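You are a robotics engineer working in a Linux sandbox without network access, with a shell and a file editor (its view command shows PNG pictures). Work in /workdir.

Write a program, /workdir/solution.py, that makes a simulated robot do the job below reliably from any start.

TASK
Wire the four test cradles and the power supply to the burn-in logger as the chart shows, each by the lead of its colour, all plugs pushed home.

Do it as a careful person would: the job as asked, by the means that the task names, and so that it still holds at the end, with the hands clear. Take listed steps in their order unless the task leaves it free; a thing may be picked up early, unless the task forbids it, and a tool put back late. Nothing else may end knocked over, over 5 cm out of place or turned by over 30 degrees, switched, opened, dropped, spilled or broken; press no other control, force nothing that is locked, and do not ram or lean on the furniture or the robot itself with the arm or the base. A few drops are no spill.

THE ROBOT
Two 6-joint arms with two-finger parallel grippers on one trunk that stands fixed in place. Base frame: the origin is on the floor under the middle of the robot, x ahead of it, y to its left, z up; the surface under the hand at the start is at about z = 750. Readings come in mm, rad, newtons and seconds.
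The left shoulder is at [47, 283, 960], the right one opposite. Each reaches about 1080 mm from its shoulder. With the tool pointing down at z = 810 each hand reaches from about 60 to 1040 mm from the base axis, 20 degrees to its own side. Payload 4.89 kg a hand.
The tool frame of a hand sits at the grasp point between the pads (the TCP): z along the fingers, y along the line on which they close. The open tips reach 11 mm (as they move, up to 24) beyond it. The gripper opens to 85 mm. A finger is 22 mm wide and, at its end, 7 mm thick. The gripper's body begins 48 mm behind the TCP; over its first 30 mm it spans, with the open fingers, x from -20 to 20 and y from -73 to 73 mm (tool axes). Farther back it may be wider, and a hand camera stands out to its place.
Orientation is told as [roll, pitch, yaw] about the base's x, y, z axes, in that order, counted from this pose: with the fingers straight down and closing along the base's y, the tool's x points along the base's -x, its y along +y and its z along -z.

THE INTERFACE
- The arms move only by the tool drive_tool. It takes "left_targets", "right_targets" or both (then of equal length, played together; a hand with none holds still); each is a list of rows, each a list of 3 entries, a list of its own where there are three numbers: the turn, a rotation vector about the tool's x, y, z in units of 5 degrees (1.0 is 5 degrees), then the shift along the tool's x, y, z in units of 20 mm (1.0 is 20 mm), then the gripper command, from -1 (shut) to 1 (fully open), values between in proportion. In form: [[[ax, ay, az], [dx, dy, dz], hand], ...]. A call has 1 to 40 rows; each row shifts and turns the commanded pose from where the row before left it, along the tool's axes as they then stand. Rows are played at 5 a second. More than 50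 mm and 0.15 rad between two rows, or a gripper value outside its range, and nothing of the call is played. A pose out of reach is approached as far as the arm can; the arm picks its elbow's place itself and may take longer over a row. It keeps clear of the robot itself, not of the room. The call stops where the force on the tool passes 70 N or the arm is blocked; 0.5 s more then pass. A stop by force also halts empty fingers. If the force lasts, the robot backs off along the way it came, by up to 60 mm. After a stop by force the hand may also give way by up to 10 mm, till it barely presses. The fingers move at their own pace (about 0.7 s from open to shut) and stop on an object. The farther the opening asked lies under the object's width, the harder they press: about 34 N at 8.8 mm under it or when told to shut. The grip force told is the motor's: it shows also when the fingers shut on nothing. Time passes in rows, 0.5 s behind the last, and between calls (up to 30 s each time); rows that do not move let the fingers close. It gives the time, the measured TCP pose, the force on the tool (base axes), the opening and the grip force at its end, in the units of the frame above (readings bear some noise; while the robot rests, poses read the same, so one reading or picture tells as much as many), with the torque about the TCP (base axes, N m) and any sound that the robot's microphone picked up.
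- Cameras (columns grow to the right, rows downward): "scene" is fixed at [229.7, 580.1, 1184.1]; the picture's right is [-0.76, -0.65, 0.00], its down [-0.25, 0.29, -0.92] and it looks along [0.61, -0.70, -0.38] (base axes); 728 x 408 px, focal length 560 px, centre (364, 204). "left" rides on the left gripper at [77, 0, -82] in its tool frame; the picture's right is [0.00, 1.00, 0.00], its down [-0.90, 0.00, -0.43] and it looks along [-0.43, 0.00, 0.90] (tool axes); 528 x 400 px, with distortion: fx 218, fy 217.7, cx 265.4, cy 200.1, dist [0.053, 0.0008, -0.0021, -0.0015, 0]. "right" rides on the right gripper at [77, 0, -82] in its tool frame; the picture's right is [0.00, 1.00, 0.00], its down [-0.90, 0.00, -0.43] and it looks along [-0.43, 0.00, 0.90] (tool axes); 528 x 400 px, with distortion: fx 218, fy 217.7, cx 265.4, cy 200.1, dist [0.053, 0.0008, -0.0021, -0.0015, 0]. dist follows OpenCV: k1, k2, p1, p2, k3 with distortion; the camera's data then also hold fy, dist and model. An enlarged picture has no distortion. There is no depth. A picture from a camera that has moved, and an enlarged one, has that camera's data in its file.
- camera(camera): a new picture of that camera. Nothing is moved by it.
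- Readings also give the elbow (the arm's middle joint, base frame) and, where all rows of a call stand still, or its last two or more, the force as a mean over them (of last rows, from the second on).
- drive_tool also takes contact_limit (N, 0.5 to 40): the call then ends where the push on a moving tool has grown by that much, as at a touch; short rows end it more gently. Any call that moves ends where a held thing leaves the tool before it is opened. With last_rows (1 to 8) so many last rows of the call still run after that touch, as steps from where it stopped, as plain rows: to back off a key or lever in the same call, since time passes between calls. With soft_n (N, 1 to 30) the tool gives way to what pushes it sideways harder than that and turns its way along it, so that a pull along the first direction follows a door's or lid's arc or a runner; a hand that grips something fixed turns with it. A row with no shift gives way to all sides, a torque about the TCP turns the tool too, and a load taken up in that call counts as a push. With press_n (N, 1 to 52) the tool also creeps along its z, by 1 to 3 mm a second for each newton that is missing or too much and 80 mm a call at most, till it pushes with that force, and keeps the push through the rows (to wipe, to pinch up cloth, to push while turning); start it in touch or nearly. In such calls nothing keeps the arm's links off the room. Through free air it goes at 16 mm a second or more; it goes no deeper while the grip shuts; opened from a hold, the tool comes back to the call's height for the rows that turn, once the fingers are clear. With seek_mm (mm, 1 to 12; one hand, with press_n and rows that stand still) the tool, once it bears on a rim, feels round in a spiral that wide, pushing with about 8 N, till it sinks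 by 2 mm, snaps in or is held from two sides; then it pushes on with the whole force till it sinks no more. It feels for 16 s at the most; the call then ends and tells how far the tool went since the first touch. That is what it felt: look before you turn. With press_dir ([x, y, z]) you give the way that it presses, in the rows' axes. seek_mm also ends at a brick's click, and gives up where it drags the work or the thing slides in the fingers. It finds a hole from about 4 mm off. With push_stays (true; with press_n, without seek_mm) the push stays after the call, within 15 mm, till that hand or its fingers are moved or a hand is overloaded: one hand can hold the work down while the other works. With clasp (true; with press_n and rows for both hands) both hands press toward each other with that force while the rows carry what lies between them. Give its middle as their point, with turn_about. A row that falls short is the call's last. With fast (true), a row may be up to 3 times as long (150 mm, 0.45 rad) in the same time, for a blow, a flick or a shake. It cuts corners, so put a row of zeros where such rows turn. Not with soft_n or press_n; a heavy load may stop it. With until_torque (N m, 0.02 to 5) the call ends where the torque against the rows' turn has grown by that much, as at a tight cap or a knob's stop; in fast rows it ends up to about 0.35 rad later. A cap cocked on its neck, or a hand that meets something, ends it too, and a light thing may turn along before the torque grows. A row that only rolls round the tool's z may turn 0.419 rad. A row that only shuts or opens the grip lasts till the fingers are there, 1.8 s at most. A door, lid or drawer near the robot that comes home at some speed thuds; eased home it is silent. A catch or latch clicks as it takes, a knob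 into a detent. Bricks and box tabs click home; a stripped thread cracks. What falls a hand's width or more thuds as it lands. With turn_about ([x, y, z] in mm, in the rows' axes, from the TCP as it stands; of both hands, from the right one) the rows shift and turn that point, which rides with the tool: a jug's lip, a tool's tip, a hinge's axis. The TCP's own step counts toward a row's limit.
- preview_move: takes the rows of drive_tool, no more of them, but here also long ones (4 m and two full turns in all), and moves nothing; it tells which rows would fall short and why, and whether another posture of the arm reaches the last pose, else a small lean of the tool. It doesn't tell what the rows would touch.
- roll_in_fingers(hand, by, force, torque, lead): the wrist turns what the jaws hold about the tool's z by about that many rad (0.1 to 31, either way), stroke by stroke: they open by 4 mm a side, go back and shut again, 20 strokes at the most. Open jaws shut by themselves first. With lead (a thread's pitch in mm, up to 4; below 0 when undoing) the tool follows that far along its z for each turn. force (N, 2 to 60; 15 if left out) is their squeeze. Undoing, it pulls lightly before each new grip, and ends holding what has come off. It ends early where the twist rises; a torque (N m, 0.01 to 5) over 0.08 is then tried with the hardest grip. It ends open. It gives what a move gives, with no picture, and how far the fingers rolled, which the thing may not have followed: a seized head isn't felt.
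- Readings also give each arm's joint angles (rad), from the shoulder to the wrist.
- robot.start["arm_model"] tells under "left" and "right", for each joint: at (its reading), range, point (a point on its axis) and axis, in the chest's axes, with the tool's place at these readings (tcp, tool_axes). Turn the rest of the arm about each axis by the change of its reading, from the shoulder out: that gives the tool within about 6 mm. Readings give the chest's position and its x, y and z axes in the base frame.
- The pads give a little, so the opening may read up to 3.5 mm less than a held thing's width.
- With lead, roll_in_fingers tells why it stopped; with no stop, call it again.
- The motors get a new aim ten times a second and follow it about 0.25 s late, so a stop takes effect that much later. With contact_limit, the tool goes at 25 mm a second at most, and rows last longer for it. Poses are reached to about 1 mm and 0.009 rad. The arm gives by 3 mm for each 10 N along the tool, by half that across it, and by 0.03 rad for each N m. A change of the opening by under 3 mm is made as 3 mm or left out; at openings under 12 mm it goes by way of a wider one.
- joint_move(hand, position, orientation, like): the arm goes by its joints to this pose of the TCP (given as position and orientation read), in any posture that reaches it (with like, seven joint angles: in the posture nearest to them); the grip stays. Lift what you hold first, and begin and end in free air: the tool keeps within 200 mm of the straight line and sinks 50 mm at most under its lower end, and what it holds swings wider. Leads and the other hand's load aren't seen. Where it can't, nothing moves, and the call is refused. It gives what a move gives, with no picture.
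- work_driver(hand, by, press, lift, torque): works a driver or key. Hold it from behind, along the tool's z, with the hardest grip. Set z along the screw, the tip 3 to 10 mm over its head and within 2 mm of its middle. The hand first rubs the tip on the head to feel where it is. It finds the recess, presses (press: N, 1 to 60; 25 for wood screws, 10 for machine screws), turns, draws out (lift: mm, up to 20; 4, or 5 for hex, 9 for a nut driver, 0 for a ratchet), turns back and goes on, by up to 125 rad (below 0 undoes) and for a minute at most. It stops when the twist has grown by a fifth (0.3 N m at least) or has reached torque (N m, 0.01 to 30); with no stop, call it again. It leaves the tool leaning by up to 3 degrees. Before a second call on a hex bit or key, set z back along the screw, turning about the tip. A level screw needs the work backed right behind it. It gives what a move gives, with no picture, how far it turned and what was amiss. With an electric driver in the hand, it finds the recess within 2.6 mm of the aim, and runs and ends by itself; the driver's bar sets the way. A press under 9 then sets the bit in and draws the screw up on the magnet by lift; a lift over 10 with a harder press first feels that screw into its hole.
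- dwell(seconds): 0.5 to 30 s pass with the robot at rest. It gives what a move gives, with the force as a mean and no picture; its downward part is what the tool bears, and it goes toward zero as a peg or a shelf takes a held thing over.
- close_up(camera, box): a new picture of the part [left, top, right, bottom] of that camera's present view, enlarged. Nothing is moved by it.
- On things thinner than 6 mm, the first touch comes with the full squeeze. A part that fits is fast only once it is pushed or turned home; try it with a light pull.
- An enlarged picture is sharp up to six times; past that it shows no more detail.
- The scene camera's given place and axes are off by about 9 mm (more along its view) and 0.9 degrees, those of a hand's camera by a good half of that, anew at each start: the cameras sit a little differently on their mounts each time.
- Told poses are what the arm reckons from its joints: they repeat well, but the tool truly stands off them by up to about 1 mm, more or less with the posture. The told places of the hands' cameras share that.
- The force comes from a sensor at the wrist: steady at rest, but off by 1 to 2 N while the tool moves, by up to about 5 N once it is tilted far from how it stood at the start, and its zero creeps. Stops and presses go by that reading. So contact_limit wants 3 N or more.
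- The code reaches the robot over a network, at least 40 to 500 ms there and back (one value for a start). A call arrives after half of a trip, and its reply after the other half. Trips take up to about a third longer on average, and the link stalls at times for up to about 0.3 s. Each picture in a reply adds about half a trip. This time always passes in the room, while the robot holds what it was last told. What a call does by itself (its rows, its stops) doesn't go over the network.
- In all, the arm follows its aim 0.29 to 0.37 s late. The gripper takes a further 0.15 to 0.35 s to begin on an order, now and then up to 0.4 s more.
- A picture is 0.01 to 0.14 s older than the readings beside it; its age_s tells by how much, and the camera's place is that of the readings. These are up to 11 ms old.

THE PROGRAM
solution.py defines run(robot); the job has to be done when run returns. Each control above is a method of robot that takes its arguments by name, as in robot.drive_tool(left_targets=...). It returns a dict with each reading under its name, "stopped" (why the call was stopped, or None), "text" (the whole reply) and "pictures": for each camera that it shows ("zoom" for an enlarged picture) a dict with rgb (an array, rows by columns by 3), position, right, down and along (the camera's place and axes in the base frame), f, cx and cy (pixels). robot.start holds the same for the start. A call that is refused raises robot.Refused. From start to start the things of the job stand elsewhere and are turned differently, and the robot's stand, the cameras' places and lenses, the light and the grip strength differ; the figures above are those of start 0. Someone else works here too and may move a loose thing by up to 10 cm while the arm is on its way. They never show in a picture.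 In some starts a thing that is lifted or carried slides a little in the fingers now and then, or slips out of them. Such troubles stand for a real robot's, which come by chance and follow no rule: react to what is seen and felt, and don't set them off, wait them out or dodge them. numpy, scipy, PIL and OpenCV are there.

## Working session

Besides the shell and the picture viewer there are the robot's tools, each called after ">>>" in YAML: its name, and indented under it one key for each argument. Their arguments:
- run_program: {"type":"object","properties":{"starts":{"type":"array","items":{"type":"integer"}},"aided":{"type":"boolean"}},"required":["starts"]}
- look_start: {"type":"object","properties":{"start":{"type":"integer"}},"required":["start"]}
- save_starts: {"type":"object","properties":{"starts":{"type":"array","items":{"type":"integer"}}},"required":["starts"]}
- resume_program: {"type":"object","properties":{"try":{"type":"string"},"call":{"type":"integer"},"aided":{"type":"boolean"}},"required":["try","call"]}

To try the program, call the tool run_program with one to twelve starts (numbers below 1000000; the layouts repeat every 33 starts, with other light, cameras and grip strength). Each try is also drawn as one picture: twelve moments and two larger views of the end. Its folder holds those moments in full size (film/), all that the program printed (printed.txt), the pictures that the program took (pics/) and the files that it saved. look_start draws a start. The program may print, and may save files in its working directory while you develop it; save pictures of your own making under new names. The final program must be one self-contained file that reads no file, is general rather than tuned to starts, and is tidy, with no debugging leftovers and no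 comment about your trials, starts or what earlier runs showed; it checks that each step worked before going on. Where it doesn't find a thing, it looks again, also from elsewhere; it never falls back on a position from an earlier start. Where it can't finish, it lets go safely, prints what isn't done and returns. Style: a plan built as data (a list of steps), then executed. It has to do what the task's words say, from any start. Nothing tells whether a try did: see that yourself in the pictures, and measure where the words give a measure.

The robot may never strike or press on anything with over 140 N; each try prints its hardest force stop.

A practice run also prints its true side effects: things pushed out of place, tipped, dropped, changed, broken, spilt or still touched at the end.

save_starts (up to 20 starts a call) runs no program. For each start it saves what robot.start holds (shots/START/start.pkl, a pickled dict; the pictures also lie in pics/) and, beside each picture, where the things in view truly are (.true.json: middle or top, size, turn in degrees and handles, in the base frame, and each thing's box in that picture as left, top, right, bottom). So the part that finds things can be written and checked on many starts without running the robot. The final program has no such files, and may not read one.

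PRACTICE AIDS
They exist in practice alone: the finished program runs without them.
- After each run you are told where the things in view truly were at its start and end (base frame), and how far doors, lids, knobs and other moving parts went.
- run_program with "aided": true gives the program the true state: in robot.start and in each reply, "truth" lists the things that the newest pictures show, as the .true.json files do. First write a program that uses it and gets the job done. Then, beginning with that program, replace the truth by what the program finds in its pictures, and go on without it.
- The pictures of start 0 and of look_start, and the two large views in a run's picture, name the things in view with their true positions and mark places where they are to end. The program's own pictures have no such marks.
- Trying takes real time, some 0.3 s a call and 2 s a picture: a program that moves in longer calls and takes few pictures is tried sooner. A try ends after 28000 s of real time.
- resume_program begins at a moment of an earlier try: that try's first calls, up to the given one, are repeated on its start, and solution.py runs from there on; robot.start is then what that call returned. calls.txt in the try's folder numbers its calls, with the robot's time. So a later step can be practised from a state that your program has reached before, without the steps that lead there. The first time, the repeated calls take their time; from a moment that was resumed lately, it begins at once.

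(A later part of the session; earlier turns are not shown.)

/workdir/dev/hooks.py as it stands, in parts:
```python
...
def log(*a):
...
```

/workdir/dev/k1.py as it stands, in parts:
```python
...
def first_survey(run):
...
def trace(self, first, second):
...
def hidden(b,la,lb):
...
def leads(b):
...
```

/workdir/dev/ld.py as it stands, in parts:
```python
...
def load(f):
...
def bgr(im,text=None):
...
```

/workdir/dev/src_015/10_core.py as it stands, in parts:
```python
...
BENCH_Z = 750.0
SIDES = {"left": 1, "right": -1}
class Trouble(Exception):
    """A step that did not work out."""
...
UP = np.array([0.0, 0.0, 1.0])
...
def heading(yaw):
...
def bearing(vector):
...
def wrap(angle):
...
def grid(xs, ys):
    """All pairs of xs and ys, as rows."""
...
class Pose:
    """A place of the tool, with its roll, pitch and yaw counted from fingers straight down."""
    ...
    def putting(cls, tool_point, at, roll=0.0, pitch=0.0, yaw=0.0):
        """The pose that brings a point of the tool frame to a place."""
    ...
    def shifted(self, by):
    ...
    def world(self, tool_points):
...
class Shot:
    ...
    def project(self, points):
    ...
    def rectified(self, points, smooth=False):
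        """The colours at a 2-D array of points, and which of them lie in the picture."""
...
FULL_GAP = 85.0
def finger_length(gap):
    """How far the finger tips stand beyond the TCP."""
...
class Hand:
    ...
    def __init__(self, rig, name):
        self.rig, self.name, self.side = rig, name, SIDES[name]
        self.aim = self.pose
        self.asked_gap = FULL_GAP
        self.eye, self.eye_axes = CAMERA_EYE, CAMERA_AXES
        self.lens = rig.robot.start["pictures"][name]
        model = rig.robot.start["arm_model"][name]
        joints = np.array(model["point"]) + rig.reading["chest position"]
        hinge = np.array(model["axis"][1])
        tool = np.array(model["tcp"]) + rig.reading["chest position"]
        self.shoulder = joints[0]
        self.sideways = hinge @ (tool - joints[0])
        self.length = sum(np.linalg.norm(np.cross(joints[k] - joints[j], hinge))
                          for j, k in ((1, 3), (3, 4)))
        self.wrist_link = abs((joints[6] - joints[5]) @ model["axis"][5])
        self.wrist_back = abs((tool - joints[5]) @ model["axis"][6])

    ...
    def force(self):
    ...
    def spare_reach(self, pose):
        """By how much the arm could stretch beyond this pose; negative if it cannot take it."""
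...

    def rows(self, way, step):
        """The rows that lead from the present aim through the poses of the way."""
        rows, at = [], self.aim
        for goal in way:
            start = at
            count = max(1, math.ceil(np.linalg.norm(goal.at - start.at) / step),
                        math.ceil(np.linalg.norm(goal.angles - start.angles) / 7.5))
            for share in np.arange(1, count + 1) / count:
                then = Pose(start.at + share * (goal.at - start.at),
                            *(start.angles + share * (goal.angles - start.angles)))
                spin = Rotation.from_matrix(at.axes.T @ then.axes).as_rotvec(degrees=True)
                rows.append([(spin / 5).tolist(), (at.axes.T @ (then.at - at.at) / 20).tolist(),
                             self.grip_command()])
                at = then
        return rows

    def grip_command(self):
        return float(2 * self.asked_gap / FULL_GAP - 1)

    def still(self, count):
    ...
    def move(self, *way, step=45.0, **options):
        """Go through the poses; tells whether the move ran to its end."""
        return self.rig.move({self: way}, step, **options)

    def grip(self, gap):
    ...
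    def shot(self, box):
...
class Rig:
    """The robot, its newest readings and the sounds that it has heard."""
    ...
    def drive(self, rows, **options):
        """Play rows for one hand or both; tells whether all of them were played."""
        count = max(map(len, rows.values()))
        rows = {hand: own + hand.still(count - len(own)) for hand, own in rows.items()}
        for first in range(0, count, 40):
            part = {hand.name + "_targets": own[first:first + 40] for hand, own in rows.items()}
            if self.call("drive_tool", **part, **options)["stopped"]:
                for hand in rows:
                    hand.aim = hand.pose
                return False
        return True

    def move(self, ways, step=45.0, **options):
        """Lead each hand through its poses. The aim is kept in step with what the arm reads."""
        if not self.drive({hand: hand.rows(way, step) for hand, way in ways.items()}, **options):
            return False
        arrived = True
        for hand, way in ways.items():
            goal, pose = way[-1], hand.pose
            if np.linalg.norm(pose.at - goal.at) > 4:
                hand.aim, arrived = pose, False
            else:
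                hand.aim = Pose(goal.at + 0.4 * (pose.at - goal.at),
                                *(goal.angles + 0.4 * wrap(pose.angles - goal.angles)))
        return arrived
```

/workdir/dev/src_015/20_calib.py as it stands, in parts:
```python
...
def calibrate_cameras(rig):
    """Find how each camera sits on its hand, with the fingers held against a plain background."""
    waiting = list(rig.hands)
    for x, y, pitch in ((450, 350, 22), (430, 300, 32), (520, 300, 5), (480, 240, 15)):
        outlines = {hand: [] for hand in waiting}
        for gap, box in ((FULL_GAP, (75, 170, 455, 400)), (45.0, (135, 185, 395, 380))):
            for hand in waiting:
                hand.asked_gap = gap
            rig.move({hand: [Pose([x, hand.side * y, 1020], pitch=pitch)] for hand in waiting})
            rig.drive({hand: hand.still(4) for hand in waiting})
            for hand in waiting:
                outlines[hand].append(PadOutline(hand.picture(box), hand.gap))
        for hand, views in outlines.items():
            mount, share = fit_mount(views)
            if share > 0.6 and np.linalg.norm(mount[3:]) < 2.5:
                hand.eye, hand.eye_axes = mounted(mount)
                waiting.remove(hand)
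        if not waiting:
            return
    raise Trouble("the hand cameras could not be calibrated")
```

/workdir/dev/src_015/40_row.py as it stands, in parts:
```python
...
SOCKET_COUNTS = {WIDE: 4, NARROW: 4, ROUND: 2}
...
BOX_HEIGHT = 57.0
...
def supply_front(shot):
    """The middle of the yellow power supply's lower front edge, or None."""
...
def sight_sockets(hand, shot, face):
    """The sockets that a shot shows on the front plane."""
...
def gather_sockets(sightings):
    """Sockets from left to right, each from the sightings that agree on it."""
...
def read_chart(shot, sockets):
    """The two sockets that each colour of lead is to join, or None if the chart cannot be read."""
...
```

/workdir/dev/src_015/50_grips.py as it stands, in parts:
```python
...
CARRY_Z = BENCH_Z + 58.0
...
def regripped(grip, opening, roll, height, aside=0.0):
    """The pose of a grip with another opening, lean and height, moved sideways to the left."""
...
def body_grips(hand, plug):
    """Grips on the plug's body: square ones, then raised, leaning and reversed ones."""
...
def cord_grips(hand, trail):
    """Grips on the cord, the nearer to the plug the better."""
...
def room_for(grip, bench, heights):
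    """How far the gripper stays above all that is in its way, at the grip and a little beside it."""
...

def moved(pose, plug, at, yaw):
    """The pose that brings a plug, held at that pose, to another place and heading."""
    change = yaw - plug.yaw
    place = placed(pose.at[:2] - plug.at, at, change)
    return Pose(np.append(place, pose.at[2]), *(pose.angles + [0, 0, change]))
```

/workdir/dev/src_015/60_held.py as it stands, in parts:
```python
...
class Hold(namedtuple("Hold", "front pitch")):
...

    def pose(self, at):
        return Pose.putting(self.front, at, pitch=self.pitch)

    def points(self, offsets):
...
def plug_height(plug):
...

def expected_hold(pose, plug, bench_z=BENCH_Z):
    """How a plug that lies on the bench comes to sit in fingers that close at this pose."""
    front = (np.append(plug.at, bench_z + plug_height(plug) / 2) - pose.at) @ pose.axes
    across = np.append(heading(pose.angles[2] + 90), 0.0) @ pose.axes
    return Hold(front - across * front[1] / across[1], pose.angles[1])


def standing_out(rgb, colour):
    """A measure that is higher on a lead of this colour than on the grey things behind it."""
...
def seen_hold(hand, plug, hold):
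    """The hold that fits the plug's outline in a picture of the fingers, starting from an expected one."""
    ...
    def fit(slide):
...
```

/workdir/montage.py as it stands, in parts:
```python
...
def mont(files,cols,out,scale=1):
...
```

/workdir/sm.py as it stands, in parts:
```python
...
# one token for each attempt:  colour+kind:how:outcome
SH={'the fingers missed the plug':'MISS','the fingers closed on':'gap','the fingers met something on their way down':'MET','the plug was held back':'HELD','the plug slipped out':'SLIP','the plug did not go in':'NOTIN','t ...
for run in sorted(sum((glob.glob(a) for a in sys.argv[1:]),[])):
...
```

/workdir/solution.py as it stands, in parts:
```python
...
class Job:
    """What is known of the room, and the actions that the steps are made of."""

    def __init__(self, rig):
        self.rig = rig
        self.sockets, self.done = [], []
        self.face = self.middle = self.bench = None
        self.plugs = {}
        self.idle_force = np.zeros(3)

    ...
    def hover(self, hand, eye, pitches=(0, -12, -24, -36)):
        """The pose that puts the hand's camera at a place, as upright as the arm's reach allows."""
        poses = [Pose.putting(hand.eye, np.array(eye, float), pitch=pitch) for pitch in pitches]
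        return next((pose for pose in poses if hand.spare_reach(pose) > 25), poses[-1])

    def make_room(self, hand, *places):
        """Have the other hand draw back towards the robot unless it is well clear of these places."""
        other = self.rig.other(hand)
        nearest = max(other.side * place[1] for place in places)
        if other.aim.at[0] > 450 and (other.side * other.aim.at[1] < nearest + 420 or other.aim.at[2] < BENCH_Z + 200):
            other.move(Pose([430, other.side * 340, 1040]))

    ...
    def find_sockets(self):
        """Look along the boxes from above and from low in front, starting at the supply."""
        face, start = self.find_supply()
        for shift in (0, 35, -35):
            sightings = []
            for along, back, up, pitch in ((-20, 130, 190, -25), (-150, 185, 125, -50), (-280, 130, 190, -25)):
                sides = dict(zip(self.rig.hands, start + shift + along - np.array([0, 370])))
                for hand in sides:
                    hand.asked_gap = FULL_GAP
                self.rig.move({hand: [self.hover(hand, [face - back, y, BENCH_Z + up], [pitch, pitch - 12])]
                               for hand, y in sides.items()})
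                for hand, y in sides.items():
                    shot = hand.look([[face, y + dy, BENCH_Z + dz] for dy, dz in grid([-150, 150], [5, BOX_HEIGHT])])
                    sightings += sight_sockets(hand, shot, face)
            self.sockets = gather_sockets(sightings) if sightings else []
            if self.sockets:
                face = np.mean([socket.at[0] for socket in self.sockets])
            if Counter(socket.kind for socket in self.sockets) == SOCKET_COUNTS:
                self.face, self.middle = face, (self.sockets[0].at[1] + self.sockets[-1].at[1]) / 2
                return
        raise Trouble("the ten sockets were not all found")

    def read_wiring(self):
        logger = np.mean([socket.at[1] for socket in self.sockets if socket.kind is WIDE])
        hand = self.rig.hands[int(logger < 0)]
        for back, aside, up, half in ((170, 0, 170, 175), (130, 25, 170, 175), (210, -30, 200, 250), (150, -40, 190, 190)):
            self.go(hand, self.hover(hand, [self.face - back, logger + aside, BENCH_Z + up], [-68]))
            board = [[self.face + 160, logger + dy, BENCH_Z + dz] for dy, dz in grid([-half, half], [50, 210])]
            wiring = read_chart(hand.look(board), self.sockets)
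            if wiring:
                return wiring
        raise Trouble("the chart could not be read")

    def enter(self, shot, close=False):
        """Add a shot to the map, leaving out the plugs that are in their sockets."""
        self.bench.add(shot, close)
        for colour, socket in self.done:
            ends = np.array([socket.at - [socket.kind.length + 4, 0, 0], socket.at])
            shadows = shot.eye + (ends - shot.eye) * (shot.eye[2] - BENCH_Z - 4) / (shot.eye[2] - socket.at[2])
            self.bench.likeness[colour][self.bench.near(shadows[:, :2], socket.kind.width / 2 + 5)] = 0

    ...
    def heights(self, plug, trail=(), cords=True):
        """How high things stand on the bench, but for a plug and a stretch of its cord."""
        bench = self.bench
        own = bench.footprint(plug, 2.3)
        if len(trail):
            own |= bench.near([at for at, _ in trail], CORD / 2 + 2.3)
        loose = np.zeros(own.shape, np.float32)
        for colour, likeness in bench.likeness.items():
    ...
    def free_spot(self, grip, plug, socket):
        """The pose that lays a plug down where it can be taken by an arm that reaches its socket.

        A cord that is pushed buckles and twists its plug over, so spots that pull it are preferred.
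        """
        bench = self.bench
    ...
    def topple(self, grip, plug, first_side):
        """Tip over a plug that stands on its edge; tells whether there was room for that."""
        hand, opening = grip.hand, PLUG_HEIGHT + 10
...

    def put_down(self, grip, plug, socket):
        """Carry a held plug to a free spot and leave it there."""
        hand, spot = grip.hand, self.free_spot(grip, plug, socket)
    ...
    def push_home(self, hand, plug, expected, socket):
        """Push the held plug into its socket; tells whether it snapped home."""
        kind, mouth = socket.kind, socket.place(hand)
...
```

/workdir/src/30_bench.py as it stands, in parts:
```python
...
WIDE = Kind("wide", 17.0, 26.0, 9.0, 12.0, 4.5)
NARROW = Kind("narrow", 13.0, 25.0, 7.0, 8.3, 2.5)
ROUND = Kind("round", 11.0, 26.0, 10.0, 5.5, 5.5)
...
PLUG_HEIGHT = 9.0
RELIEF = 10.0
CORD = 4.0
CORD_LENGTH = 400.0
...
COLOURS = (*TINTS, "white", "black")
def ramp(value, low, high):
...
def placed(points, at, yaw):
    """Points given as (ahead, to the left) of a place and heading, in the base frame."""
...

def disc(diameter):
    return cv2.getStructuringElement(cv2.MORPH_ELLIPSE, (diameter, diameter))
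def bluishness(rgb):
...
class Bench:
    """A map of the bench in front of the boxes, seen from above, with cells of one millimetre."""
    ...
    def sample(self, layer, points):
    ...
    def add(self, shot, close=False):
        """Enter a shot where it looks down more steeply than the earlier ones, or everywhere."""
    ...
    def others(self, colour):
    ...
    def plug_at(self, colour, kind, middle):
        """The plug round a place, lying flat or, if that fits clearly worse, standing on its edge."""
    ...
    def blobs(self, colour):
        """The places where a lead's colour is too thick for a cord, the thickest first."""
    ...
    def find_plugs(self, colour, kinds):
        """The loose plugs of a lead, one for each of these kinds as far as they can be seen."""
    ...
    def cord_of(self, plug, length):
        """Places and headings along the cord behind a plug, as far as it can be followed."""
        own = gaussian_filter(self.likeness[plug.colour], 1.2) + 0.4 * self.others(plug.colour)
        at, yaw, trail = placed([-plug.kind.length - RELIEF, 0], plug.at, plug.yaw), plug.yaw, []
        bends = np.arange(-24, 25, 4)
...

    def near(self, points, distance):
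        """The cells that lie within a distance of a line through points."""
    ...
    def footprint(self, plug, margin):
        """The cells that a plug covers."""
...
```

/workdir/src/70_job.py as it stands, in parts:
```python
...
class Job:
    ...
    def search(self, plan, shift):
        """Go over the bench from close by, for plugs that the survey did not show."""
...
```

View /workdir/v/a.png

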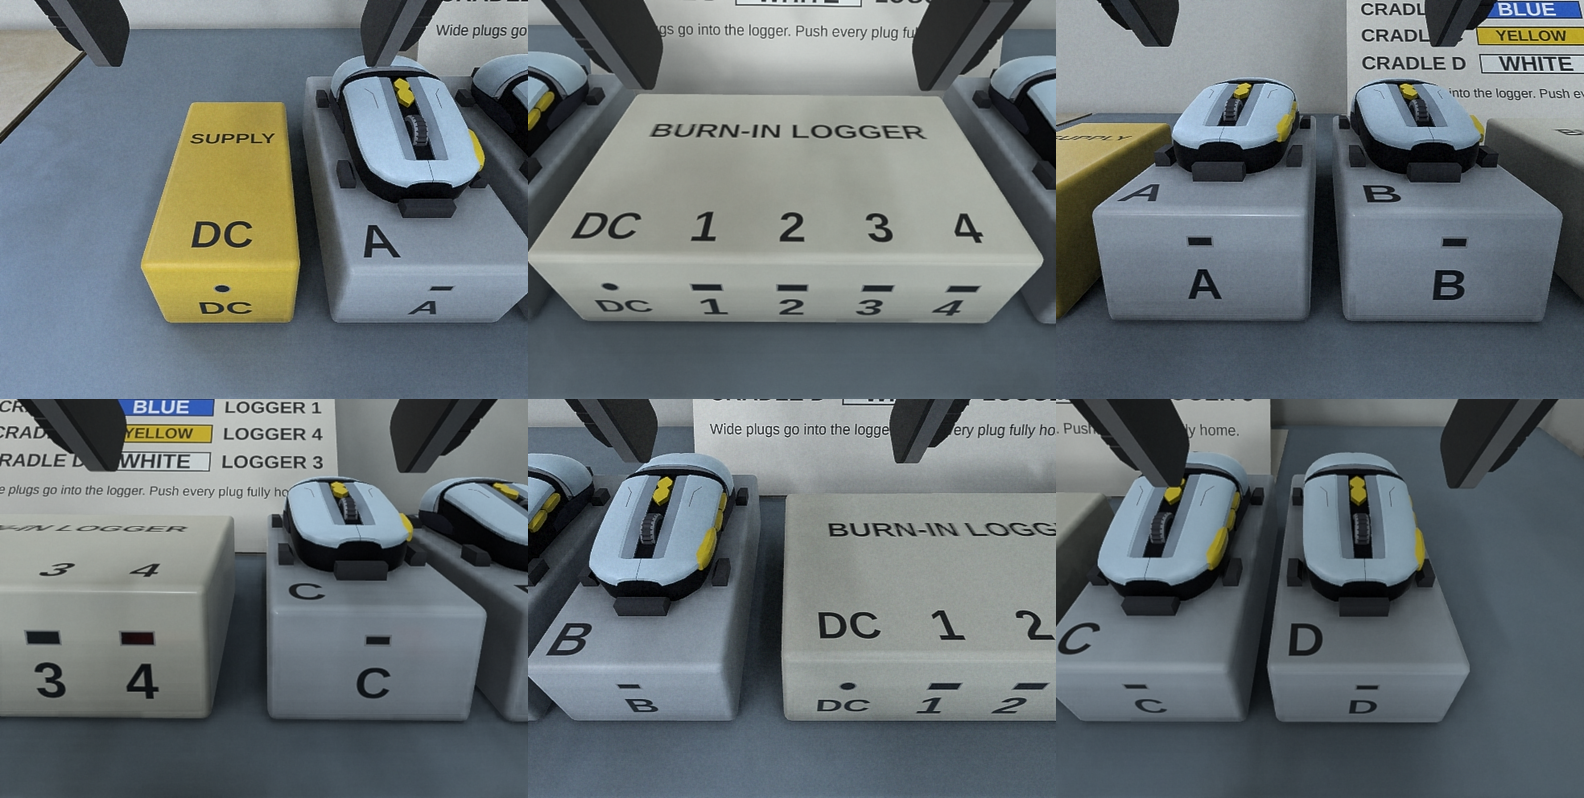

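```bash
cd /workdir; cat > dev/k5.py <<'E'
exec(open('/workdir/dev/k1.py').read())
d=load(glob.glob('runs/017_start89/p*find_supply*')[0]); shot=d['shot']
cells = np.indices((250, 700)).transpose(1, 2, 0) * 2.0 + [600, -700]
points = np.dstack([cells, np.full(cells.shape[:2], BENCH_Z)])
rgb, seen = shot.rectified(points)
yellow = seen & (bluishness(rgb) < -0.8) & (rgb[..., 1] > 0.65 * rgb[..., 0])
y1 = cv2.morphologyEx(yellow.astype(np.uint8), cv2.MORPH_OPEN, np.ones((1, 3)))
y1 = cv2.morphologyEx(y1, cv2.MORPH_CLOSE, np.ones((5, 21)))
y2=cv2.morphologyEx(y1, cv2.MORPH_OPEN, np.ones((21, 21)))
mont([bgr(d['rgb'][::-1,::-1]),bgr(rgb[::-1,::-1][:,:528]),bgr(np.dstack([yellow,y1,y2])[::-1,::-1][:,:528]*255.)],3,'v/a.png',1)
for run in sorted(glob.glob('runs/01[67]_*')):
    if '89' in run: continue
    b,ds=first_survey(run); row=b.top[100]; ys=b.cells[100,row,1]; col=b.top[:,900]; mid=b.corner[1]+600
    print(run[14:],'mid %.0f'%mid,'left %.0f right %.0f'%(ys.max()-mid,ys.min()-mid),'front %.0f'%(b.face-b.cells[col,900,0].min()),end=' | ')
E
python dev/k5.py
```

```text
66 mid -25 left 557 right -600 front 273 | 68 mid -25 left 557 right -600 front 275 | 70 mid -26 left 557 right -600 front 275 | 71 mid -26 left 556 right -600 front 274 | 72 mid -75 left 558 right -600 front 270 | 75 mid 74 left 556 right -600 front 271 | 78 mid -26 left 557 right -600 front 269 | 79 mid -26 left 557 right -600 front 276 | 80 mid -75 left 556 right -600 front 273 | 83 mid -125 left 555 right -600 front 271 | 84 mid -75 left 557 right -600 front 279 | 86 mid -75 left 556 right -600 front 272 | 87 mid -125 left 557 right -600 front 276 | 88 mid -25 left 556 right -600 front 280 | 90 mid 24 left 556 right -600 front 271 | 91 mid -76 left 556 right -600 front 269 | 92 mid -25 left 556 right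 -600 front 279 | 93 mid -25 left 555 right -600 front 276 | 94 mid -126 left 555 right -600 front 268 | 95 mid 74 left 545 right -600 front 270 | 96 mid -25 left 556 right -600 front 275 | 97 mid -25 left 557 right -600 front 278 | 
```

View /workdir/v/a.png

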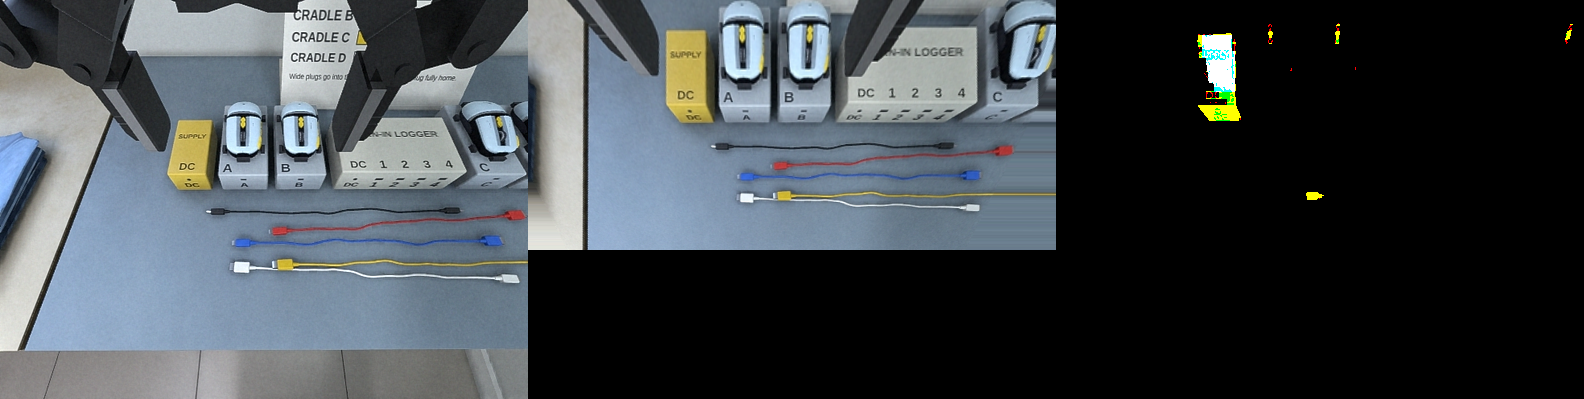

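```bash
cd /workdir; sed -i 's/(bluishness(rgb) < -0.8) \& (rgb/(bluishness(rgb) < -0.55) \& (rgb/' src/40_row.py; cat > dev/k6.py <<'E'
exec(open('/workdir/dev/k1.py').read())
bad=0;n=0;E=[]
for run in sorted(glob.glob('runs/01[1-7]_*')):
    f=glob.glob(run+'/p*find_supply*')
    if not f: continue
    m=re.search(r'> sockets rl\[\s*(\S+)\s+(\S+)',open(run+'/log.txt').read()); t=np.array([float(m[1]),float(m[2])]) if m else np.array([855,360.])
    r=supply_front(load(sorted(f)[0])['shot']); E.append(r-t if r is not None else [99,99])
E=np.array(E); print(len(E),E.min(0),E.max(0))
out={}
for run in sorted(glob.glob('runs/01[567]_*')):
    if '89' in run: continue
    b,ds=first_survey(run); tr=leads(b); mid=b.corner[1]+600
    out[int(run[14:])%33]=({c:(l-[b.face,mid])*[-1,1] for c,l in tr.items()},{(a,c):hidden(b,tr[a],tr[c]) for a,c in itertools.permutations(tr,2)})
pickle.dump(out,open('dev/layouts.pk','wb'))
E
python dev/k6.py
cat > dev/k7.py <<'E'
import pickle,itertools,numpy as np,sys
L=pickle.load(open('dev/layouts.pk','rb'))
def line(d,y): return np.linspace([d,y+240],[d,y-240],100)
d1,d2,d3=map(int,sys.argv[1:4])
slots={'L1':line(d1,278),'L2':line(d2,278),'R1':line(d1,-225),'R2':line(d2,-225),'L3':line(d3,278),'R3':line(d3,-225)}
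side={'black':'L','red':'L','blue':'L','yellow':'R','white':'R'}
for k in sorted(L):
    tr,h=L[k]; cs=list(tr)
    gap={(s,c):np.linalg.norm(slots[s][:,None]-tr[c],axis=2).min() for s in slots for c in cs}
    clash={key:10*np.clip((22-g)/16,0,1)**2 for key,g in gap.items()}
    best=None
    for ss in itertools.permutations(slots,5):
        mis=sum(2*(side[c]!=s[0])+(s[1]=='3')*{'black':0,'red':1,'white':3,'blue':4,'yellow':6}[c] for c,s in zip(cs,ss))
        if mis>8: continue
        S=dict(zip(cs,ss))
        for o in itertools.permutations(cs):
            c=mis+sum(20*(h[a,b]>0.8)+clash[S[a],b] for a,b in itertools.combinations(o,2))
            if best is None or c<best[0]: best=(c,mis,o,S)
    c,mis,o,S=best
    print(k,'%.1f'%c,mis,' '.join('%s>%s'%(a[:3],S[a])+''.join('(%s %.0f)'%(b[:3],gap[S[a],b]) for b in o[i+1:] if gap[S[a],b]<18) for i,a in enumerate(o)))
E
python dev/k7.py 236 190 140
```

```text
61 [-4.3  -3.03] [1.6  6.27]
0 0.0 0 yel>R2 blu>L2 whi>R1 red>L1 bla>L3
1 0.0 0 yel>R1 red>L1 whi>R2 blu>L2 bla>L3
2 0.0 0 red>L1 yel>R1 whi>R2 bla>L3 blu>L2
3 0.0 0 whi>R2 blu>L2 bla>L3 yel>R1 red>L1
4 0.0 0 yel>R1 blu>L1 whi>R2 red>L2 bla>L3
5 0.0 0 red>L1 whi>R2 blu>L2 yel>R1 bla>L3
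6 0.0 0 whi>R1 yel>R2 blu>L2 red>L1 bla>L3
7 0.0 0 whi>R1 red>L1 yel>R2 blu>L2 bla>L3
8 0.0 0 yel>R1 red>L1 whi>R2 blu>L2 bla>L3
9 0.0 0 red>L1 yel>R1 whi>R2 blu>L2 bla>L3
10 0.0 0 yel>R1 whi>R2 blu>L2 red>L1 bla>L3
11 0.0 0 yel>R1 whi>R2 blu>L2 bla>L3 red>L1
12 0.0 0 red>L1 whi>R2 yel>R1 blu>L2 bla>L3
13 20.0 0 blu>L2 whi>R2 red>L1 yel>R1 bla>L3
14 0.0 0 red>L1 whi>R2 blu>L2 yel>R1 bla>L3
15 0.0 0 red>L1 whi>R1 yel>R2 blu>L2 bla>L3
16 0.0 0 yel>R1 whi>R2 blu>L2 red>L1 bla>L3
17 0.0 0 yel>R2 blu>L2 whi>R1 red>L1 bla>L3
18 0.0 0 whi>R1 yel>R2 red>L1 blu>L2 bla>L3
19 0.0 0 red>L1 yel>R1 blu>L2 whi>R2 bla>L3
20 0.0 0 whi>R1 yel>R2 red>L1 blu>L2 bla>L3
21 5.7 4 yel>L2(blu 15) whi>R1 blu>R2 red>L1 bla>L3
22 0.0 0 red>L1 yel>R1 whi>R2 blu>L2 bla>L3
24 0.0 0 yel>R1 whi>R2 blu>L2 bla>L3 red>L1
25 0.0 0 yel>R1 whi>R2 red>L1 blu>L2 bla>L3
26 60.0 0 red>L1 yel>R1 whi>R2 blu>L2 bla>L3
27 0.0 0 red>L1 whi>R2 yel>R1 blu>L2 bla>L3
28 0.0 0 whi>R1 red>L1 yel>R2 blu>L2 bla>L3
29 0.0 0 red>L1 yel>R1 whi>R2 blu>L2 bla>L3
30 0.0 0 red>L1 whi>R1 blu>L2 yel>R2 bla>L3
31 0.0 0 red>L1 whi>R1 blu>L2 yel>R2 bla>L3
32 0.0 0 red>L1 whi>R2 blu>L2 bla>L3 yel>R1
```

```bash
cd /workdir; python - <<'E'
p='src/10_core.py'; s=open(p).read()
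a=s.index('    def rows(self, way, step):'); b=s.index('    def grip_command(self):')
s=s[:a]+'''    def rows(self, start, goal, count):
        """So many rows that lead straight from one pose to another."""
        poses = [Pose(start.at + share * (goal.at - start.at), *(start.angles + share * (goal.angles - start.angles)))
                 for share in np.linspace(0, 1, count + 1)]
        return [[(Rotation.from_matrix(at.axes.T @ then.axes).as_rotvec(degrees=True) / 5).tolist(),
                 (at.axes.T @ (then.at - at.at) / 20).tolist(), self.grip_command()]
                for at, then in zip(poses, poses[1:])]

'''+s[b:]
s=s.replace('''        return self.rig.move({self: way}, step, **options)
''','''        return self.rig.move(*({self: pose} for pose in way), step=step, **options)
''')
s=s.replace('''        self.asked_gap = FULL_GAP
        self.eye,''','''        self.asked_gap = FULL_GAP
        self.idle_force = self.force
        self.eye,''')
a=s.index('        count = max(map(len, rows.values()))'); b=s.index('            part = {hand.name')
s=s[:a]+'''        for first in range(0, max(map(len, rows.values())), 40):
'''+s[b:]
a=s.index('    def move(self, ways, step=45.0, **options):'); b=s.index('            if np.linalg.norm(pose.at - goal.at) > 4:')
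s=s[:a]+'''    def move(self, *stages, step=45.0, **options):
        """Lead one hand or both in step through stages, each of which gives their poses.

        Tells whether they arrived. Their aims are kept close to what the arms read.
        """
        rows, starts = defaultdict(list), {hand: hand.aim for hand in stages[0]}
        for goals in stages:
            count = max(max(np.linalg.norm(goal.at - starts[hand].at) / step,
                            np.linalg.norm(goal.angles - starts[hand].angles) / 7.5, 1) for hand, goal in goals.items())
            for hand, goal in goals.items():
                rows[hand] += hand.rows(starts[hand], goal, math.ceil(count))
            starts = goals
        if not self.drive(rows, **options):
            return False
        arrived = True
        for hand, goal in stages[-1].items():
            pose = hand.pose
'''+s[b:]
open(p,'w').write(s)

p='src/20_calib.py'; s=open(p).read()
s=s.replace("{hand: [Pose([x, hand.side * y, 1020], pitch=pitch)] for hand in waiting}","{hand: Pose([x, hand.side * y, 1020], pitch=pitch) for hand in waiting}")
open(p,'w').write(s)

p='src/30_bench.py'; s=open(p).read()
s=s.replace('''def disc(diameter):''','''def middle_of(plug):
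    return placed([-plug.kind.length / 2, 0], plug.at, plug.yaw)


def tail_of(plug):
    return placed([-plug.kind.length - RELIEF, 0], plug.at, plug.yaw)


def distances(points, line):
    """How far each of the points is from the nearest point of a line."""
    return np.linalg.norm(np.asarray(points)[:, None] - line, axis=2).min(1)


def disc(diameter):''')
s=s.replace("at, yaw, trail = placed([-plug.kind.length - RELIEF, 0], plug.at, plug.yaw), plug.yaw, []","at, yaw, trail = tail_of(plug), plug.yaw, []")
s=s.replace('''    def near(self, points, distance):''','''    def trace(self, first, last):
        """Points along a loose lead, from one of its plugs to the other."""
        start, end = tail_of(first), tail_of(last)
        offsets = np.arange(-110.0, 110.1)
        stations = np.linspace(start, end, 134)[:, None] + np.outer(offsets, heading(bearing(end - start) + 90))
        own = gaussian_filter(self.likeness[first.colour] + 0.35 * self.others(first.colour), 1.5)
        bend = 0.03 * (offsets[:, None] - offsets) ** 2
        total, sources = -abs(offsets), []
        for gain in self.sample(own, stations):
            sources.append((total - bend).argmax(1))
            total = (total - bend).max(1) + gain
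        k, cord = (total - abs(offsets)).argmax(), []
        for points, source in zip(stations[::-1], sources[::-1]):
            cord.insert(0, points[k])
            k = source[k]
        return np.vstack([np.linspace(first.at, start, 12)[1:-1], gaussian_filter(cord, (2.5, 0), mode="nearest"),
                          np.linspace(end, last.at, 12)[1:-1]])

    def covered(self, line, other):
        """For each point of a traced lead, how surely another one lies over it there."""
        shades = self.sample(self.shade, line)
        own = np.median(shades, 0)
        towards = np.median(self.sample(self.shade, other), 0) - own
        return ramp((shades - own) @ towards / (towards @ towards), 0.3, 0.9) * (distances(line, other) < 5)

    def near(self, points, distance):''')
open(p,'w').write(s)

p='src/60_held.py'; s=open(p).read()
s=s.replace('''    def pose(self, at):
        return Pose.putting(self.front, at, pitch=self.pitch)
''','''    def pose(self, at, yaw=0.0):
        return Pose.putting(self.front, at, pitch=self.pitch, yaw=yaw)
''')
s=s.rstrip('\n')+'''


def seated_contrast(shot, colour, socket):
    """How clearly a shot shows a plug of this colour standing in a socket."""
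    half = socket.kind.width / 2
    along = np.linspace(-socket.kind.length + 4, -4, 9)

    def strip(sides):
        points = socket.at + np.insert(grid(along, sides), 2, PLUG_HEIGHT / 2, axis=1)
        return np.median(standing_out(shot.rectified(points[None])[0], colour))

    return max(strip(shift + np.linspace(-1, 1, 3) * (half - 3))
               - max(strip([shift + side * (half + 9)]) for side in (1, -1)) for shift in range(-4, 5, 2))


'''
open(p,'w').write(s)
E
cat > src/65_plan.py <<'E'
# ---------------------------------------------------------------------------------------- the plan

# The steps: lay a lead out straight in a lane, and push one of its plugs home in a socket.
LayOut = namedtuple("LayOut", "colour lane")
PlugIn = namedtuple("PlugIn", "colour socket")

LANE_DEPTHS = (236.0, 190.0, 140.0)
LAID_SPAN = CORD_LENGTH - 6


class Lane:
    """A place for a straight lead, at a depth before the boxes, on the left or the right of their row."""

    def __init__(self, face, middle, depth, side):
        self.depth, self.side = depth, side
        self.centre = np.array([face - depth, middle + 26 + side * 252])
        self.line = self.centre + np.linspace([0, -240], [0, 240], 97)

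    def laid(self, plug, end):
        """A plug as it lies at the left (1) or right (-1) end of the lane."""
        return plug._replace(at=self.centre + [0, end * (LAID_SPAN / 2 + RELIEF + plug.kind.length)], yaw=90.0 * end)


def lane_misfit(lane, sockets, middle):
    """Leads belong on the side of their sockets, and the longer their loop will be, the farther from the boxes."""
    first, second = (socket.at[1] for socket in sockets)
    loop = (CORD_LENGTH - 0.6 * abs(first - second)) / 2
    shallow = (LANE_DEPTHS[0] - lane.depth) / 100
    return 3 * (lane.side * ((first + second) / 2 - middle) < 0) + shallow ** 2 * (loop - 95) / 10


def hindrance(bench, line, other):
    """How much a lead that is still to be moved gets in the way of lifting this one."""
    if line is None or other is None:
        return 5.0 * (line is None)
    crowded = ramp(-distances(line[[4, -5]], other), -40, -8).sum()
    return 20 * ramp(bench.covered(line, other).sum(), 0.3, 1.0) + bench.covered(line, other).sum() / 5 + crowded


def make_plan(bench, lines, wiring, middle):
    """The list of steps.

    A lead that is plugged in would come to lie over the loose ones and catch them. So all are first
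    sorted into lanes beyond the reach of the loops, those on top before those beneath, and then
    plugged in from the nearest lane to the farthest. Each one's inner end goes first, which draws
    the other end along instead of pushing it over.
    """
    lanes = [Lane(bench.face, middle, depth, side) for depth in LANE_DEPTHS for side in SIDES.values()]
    misfit = {colour: np.array([lane_misfit(lane, sockets, middle) for lane in lanes]) for colour, sockets in wiring.items()}
    blocks = {colour: np.array([10 * ramp(-distances(lane.line, line).min(), -28, -6) ** 2 for lane in lanes])
              for colour, line in lines.items()}
    hindered = {(first, later): hindrance(bench, lines.get(first), lines.get(later))
                for first, later in itertools.permutations(wiring, 2)}

    def sorting(order):
        costs = np.array([misfit[colour] + sum(blocks.get(later, 0) for later in order[k + 1:])
                          for k, colour in enumerate(order)])
        rows, columns = linear_sum_assignment(costs)
        cost = costs[rows, columns].sum() + sum(hindered[pair] for pair in itertools.combinations(order, 2))
        return cost, [LayOut(colour, lanes[k]) for colour, k in zip(order, columns)]

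    _, steps = min(map(sorting, itertools.permutations(wiring)), key=lambda entry: entry[0])
    return steps + [PlugIn(colour, socket)
                    for colour, lane in sorted(steps, key=lambda step: (step.lane.depth, step.lane.side))
                    for socket in sorted(wiring[colour], key=lambda socket: lane.side * socket.at[1])]


E
cat > src/70_job.py <<'E'
# ----------------------------------------------------------------------------------------- the job

TUG = 6.0


class Job:
    """What is known of the room, and the actions that the steps are made of."""

    def __init__(self, rig):
        self.rig = rig
        self.face = self.middle = self.bench = None
        self.sockets, self.wiring = [], {}
        # By the step that plugs them in: the loose plugs, the grips tried on them, and for the
        # seated ones the number of sounds that had been heard when they were last seen in place.
        self.plugs, self.tried, self.seated = {}, defaultdict(list), {}

    def loose_ends(self, colour):
        return [end for end in (PlugIn(colour, socket) for socket in self.wiring[colour]) if end not in self.seated]

    # ----- looking

    def hover(self, hand, eye, pitches=(0, -12, -24, -36)):
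        """The pose that puts the hand's camera at a place, as upright as the arm's reach allows."""
        poses = [Pose.putting(hand.eye, np.array(eye, float), pitch=pitch) for pitch in pitches]
        return next((pose for pose in poses if hand.spare_reach(pose) > 25), poses[-1])

    def make_room(self, hand, *places):
        """Have the other hand draw back towards the robot unless it is well clear of these places."""
        other = self.rig.other(hand)
        nearest = max(other.side * place[1] for place in places)
        if other.aim.at[0] > 450 and (other.side * other.aim.at[1] < nearest + 420 or other.aim.at[2] < BENCH_Z + 200):
            other.move(Pose([430, other.side * 340, 1040]))

    def go(self, *stages):
        """Move one hand or both through free air, if need be by way of places nearer to the shoulders."""
        hands = list(stages[0])
        if len(hands) == 1:
            self.make_room(hands[0], *(stage[hands[0]].at for stage in stages))
        if self.rig.move(*stages):
            return
        inward = {hand: np.append(70 * heading(bearing(hand.shoulder - hand.aim.at)), 0.0) for hand in hands}
        if not self.rig.move({hand: hand.aim.shifted(inward[hand]) for hand in hands},
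                             {hand: stages[0][hand].shifted(inward[hand]) for hand in hands}, *stages):
            raise Trouble("an arm was held up on its way")

    def find_supply(self, views):
        left = self.rig.hands[0]
        for x, y in views:
            left.asked_gap = FULL_GAP
            self.go({left: Pose([x, y, 1070])})
            front = supply_front(left.shot([0, 0, 528, 400]))
            if front is not None:
                yield front

    def find_sockets(self):
        """Look along the boxes from above and from low in front, starting at the supply."""
        fronts = self.find_supply([(720, 230), (780, 330), (660, 120), (760, 0)])
        for (face, start), shift in zip(fronts, (0, 35, -35, 15)):
            sightings = []
            for along, back, up, pitch in ((-20, 130, 190, -25), (-150, 185, 125, -50), (-280, 130, 190, -25)):
                sides = dict(zip(self.rig.hands, start + shift + along - np.array([0, 370])))
                for hand in sides:
                    hand.asked_gap = FULL_GAP
                self.rig.move({hand: self.hover(hand, [face - back, y, BENCH_Z + up], [pitch, pitch - 12])
                               for hand, y in sides.items()})
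                for hand, y in sides.items():
                    shot = hand.look([[face, y + dy, BENCH_Z + dz] for dy, dz in grid([-150, 150], [5, BOX_HEIGHT])])
                    sightings += sight_sockets(hand, shot, face)
            self.sockets = gather_sockets(sightings) if sightings else []
            if Counter(socket.kind for socket in self.sockets) == SOCKET_COUNTS:
                self.face = np.mean([socket.at[0] for socket in self.sockets])
                self.middle = (self.sockets[0].at[1] + self.sockets[-1].at[1]) / 2
                return
        raise Trouble("the ten sockets were not all found")

    def read_wiring(self):
        logger = np.mean([socket.at[1] for socket in self.sockets if socket.kind is WIDE])
        hand = self.rig.hands[int(logger < 0)]
        for back, aside, up, half in ((170, 0, 170, 175), (130, 25, 170, 175), (210, -30, 200, 250), (150, -40, 190, 190)):
            self.go({hand: self.hover(hand, [self.face - back, logger + aside, BENCH_Z + up], [-68])})
            board = [[self.face + 160, logger + dy, BENCH_Z + dz] for dy, dz in grid([-half, half], [50, 210])]
            self.wiring = read_chart(hand.look(board), self.sockets) or {}
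            if self.wiring:
                return
        raise Trouble("the chart could not be read")

    def enter(self, shot, close=False):
        """Add a shot to the map, leaving out the plugs that are in their sockets."""
        self.bench.add(shot, close)
        for colour, socket in self.seated:
            ends = np.array([socket.at - [socket.kind.length + 4, 0, 0], socket.at])
            shadows = shot.eye + (ends - shot.eye) * (shot.eye[2] - BENCH_Z - 4) / (shot.eye[2] - socket.at[2])
            self.bench.likeness[colour][self.bench.near(shadows[:, :2], socket.kind.width / 2 + 5)] = 0

    def survey(self):
        """Map the bench with both hands, check the seated plugs and find the loose ones."""
        for hand in self.rig.hands:
            hand.asked_gap = FULL_GAP
        self.rig.move({hand: self.hover(hand, [self.face - 175, self.middle + hand.side * 250, BENCH_Z + 370])
                       for hand in self.rig.hands})
        shots = [hand.look([[self.face - back, self.middle + hand.side * out, BENCH_Z]
                            for back, out in grid([-25, 265], outs)])
                 for hand in self.rig.hands for outs in ([-20, 290], [260, 570])]
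        for end, heard in list(self.seated.items()):
            shot = min(shots, key=lambda shot: abs(shot.project(end.socket.at) - np.array(shot.rgb.shape[1::-1]) / 2)[0])
            if seated_contrast(shot, *end) > 0.2:
                self.seated[end] = len(self.rig.sounds)
            elif any("pop" in sound for sound in self.rig.sounds[heard:]):
                del self.seated[end]
        self.bench = Bench(self.face, self.middle)
        for shot in shots:
            self.enter(shot)
        self.match_plugs()

    def match_plugs(self):
        """Find in the map the plug for each socket that is still empty."""
        self.plugs = {}
        for colour in COLOURS:
            ends = self.loose_ends(colour)
            plugs = self.bench.find_plugs(colour, [end.socket.kind for end in ends]) if ends else []
            cost = [[np.sum((plug.at - end.socket.at[:2]) ** 2) + 1e9 * (plug.kind is not end.socket.kind)
                     for end in ends] for plug in plugs]
            if plugs:
                self.plugs.update({ends[k]: plugs[j] for j, k in zip(*linear_sum_assignment(cost))})

    def look_down(self, places, half_size):
        """Map the bench round a place for each hand afresh, from close above it."""
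        stage = {}
        for hand, (x, y) in places.items():
            poses = [Pose.putting(hand.eye, np.array([min(x - 25 + 3.5 * pitch, self.face - 50), y, BENCH_Z + 225 + pitch]),
                                  pitch=pitch) for pitch in (0, -10, -20, -28)]
            stage[hand] = next((pose for pose in poses if hand.spare_reach(pose) > 30), poses[-1])
            hand.asked_gap = FULL_GAP
        self.go(stage)
        for hand, place in places.items():
            corners = place + grid([-1, 1], [-1, 1]) * half_size
            self.enter(hand.look(np.insert(corners, 2, BENCH_Z, axis=1)), close=True)

    def find(self, *ends):
        """Make sure that these plugs are in the map; if they are not, go over the bench from close by."""
        for shift in (0, 60):
            if all(end in self.plugs for end in ends):
                return
            for out in (390, 200, 10):
                self.look_down({hand: np.array([self.face - 125, self.middle + out + shift - back])
                                for hand, back in zip(self.rig.hands, (0, 440))}, [125, 150])
            self.match_plugs()
        if not all(end in self.plugs for end in ends):
            raise Trouble("a plug was not found")

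    def look_closely(self, ends):
        """Place a plug for each hand more exactly, from just above it."""
        self.look_down({hand: middle_of(self.plugs[end]) for hand, end in ends.items()}, [75, 100])
        for end in ends.values():
            plug = self.plugs[end]
            fits = [self.bench.plug_at(plug.colour, plug.kind, blob) for blob in self.bench.blobs(plug.colour)
                    if np.linalg.norm(blob - middle_of(plug)) < 40]
            if max((fit.fit for fit in fits), default=0) < 0.5:
                raise Trouble("the plug is not where it was")
            self.plugs[end] = max(fits, key=lambda fit: fit.fit)

    def left_to_right(self, colour):
        """The loose ends of a lead that are in the map."""
        return sorted((end for end in self.plugs if end.colour == colour), key=lambda end: -self.plugs[end].at[1])

    def lines(self):
        """The course of each lead that has both plugs loose, from left to right."""
        plugs = {colour: [self.plugs[end] for end in self.left_to_right(colour)] for colour in COLOURS}
        return {colour: self.bench.trace(*pair) for colour, pair in plugs.items() if len(pair) == 2}

    # ----- choosing

    def heights(self, plug, trail=(), cords=True):
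        """How high things stand on the bench, but for a plug and a stretch of its cord."""
        bench = self.bench
        own = bench.footprint(plug, 2.3)
        if len(trail):
            own |= bench.near([at for at, _ in trail], CORD / 2 + 2.3)
        loose = np.zeros(own.shape, np.float32)
        for colour, likeness in bench.likeness.items():
            there = gaussian_filter(likeness, 0.8) > 0.5
            height = np.full(own.shape, CORD)
            across = there & bench.footprint(plug, -1.5)
            if colour != plug.colour and colour in COLOURS and across.sum() > 20:
                height[bench.near(bench.cells[across].mean(0), 25)] = PLUG_HEIGHT + CORD
            for end in self.seated:
                if end.colour == colour:
                    away = np.linalg.norm(bench.cells - end.socket.at[:2] + [36, 0], axis=2)
                    height = np.maximum(height, 44 * ramp(-away, -100, -15))
            loose = np.maximum(loose, height * there * cords)
        thick = cv2.morphologyEx((~own & (loose > 0)).astype(np.uint8), cv2.MORPH_OPEN, disc(9))
        loose = np.maximum(loose, thick * PLUG_HEIGHT)
        for other in self.plugs.values():
            if other.colour != plug.colour:
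                loose = np.maximum(loose, bench.footprint(other, 0) * PLUG_HEIGHT)
        heights = np.pad(loose * ~own, ((0, 220), (0, 0))).astype(np.float32)
        beyond = bench.corner[0] + np.arange(len(heights))[:, None] - self.face
        sides = bench.cells[0, :, 1]
        heights[(beyond >= 0) & (sides < self.sockets[0].at[1] + 45) & (sides > self.sockets[-1].at[1] - 55)] = BOX_HEIGHT
        for socket in self.sockets:
            aside = abs(sides - socket.at[1])
            if socket.kind is NARROW:
                heights[(beyond > 8) & (aside < 50)] = 105
            if any(end.socket is socket for end in self.seated):
                heights[(beyond > -40) & (beyond < 0) & (aside < socket.kind.width / 2 + 3)] = socket.at[2] - BENCH_Z + 8
        heights[beyond.ravel() > 80] = 300
        return heights, cv2.dilate(heights, disc(5))

    def reaches(self, hand, hold, socket):
        return hand.spare_reach(hold.pose(socket.place(hand) + [8, 0, 0])) > 12

    def best_grip(self, end, hands, to_plug_in):
        """The best way to take a plug. If it is to be plugged in, a grip that can push it home is
        preferred, and as a last resort one on its cord will do to move it."""
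        plug, socket = self.plugs[end], end.socket

        def style(grip):
            return grip.firm, grip.width, grip.height, *np.round(grip.pose.angles[:2])

        def rated(grip):
            far = grip.hand.side * (socket.at[1] if grip.firm else plug.at[1]) < 0
            return grip._replace(cost=grip.cost + 0.7 * far + 8 * (not grip.firm) + 3 * used[style(grip)])

        def best_of(grips, heights, extra):
            best = None
            for grip in sorted(map(rated, grips), key=lambda grip: grip.cost):
                if best and best.cost <= grip.cost + extra:
                    break
                spare = min(grip.hand.spare_reach(grip.pose.shifted(UP * up)) for up in (0, 70))
                if spare < 10 or (grip.firm and not self.reaches(grip.hand, expected_hold(grip.pose, plug), socket)):
                    continue
                exact, wide = room_for(grip, self.bench, heights)
                cost = grip.cost + extra + 2 * (wide < -0.1) + 1.5 * (spare < 35)
                if exact >= -0.1 and (best is None or cost < best.cost):
                    best = grip._replace(cost=cost)
            return best

        used = Counter(map(style, self.tried[end]))
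        body = [grip for hand in hands for grip in body_grips(hand, plug)]
        body = [grip._replace(firm=False) for grip in body] + [grip for grip in body if grip.firm and to_plug_in]
        choice = [best_of(body, self.heights(plug), 0)]
        if choice[0] is None or choice[0].cost > 15:
            choice.append(best_of(body, self.heights(plug, cords=False), 22))
            if to_plug_in:
                trail = self.bench.cord_of(plug, 200)
                cord = [grip for hand in hands for grip in cord_grips(hand, trail)]
                choice.append(best_of(cord, self.heights(plug, trail), 6))
        return min(filter(None, choice), key=lambda grip: grip.cost, default=None)

    def free_spot(self, grip, end, pull):
        """The pose that lays a plug down where it can be taken by an arm that reaches its socket.

        A cord that is pushed buckles and twists its plug over, so the spot is to pull it by some length.
        """
        bench, plug, socket = self.bench, self.plugs[end], end.socket
        own = (bench.likeness[plug.colour] > 0.2) & bench.near(plug.at, 90)
        blocked = (self.heights(plug)[0][:len(own)] > 0) & ~own | ~bench.top
        room = cv2.distanceTransform((~blocked).astype(np.uint8), cv2.DIST_L2, 5)
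        places = bench.cells[65:245:6, 140:-90:6].reshape(-1, 2)
        anchor = placed([-150, 0], plug.at, plug.yaw)
        distance, taut = (np.linalg.norm(places - point, axis=1) for point in (middle_of(plug), anchor))
        cost = 6 * np.maximum(30 - bench.sample(room, places), 0) + distance / 4 + 100 * (distance < 20)
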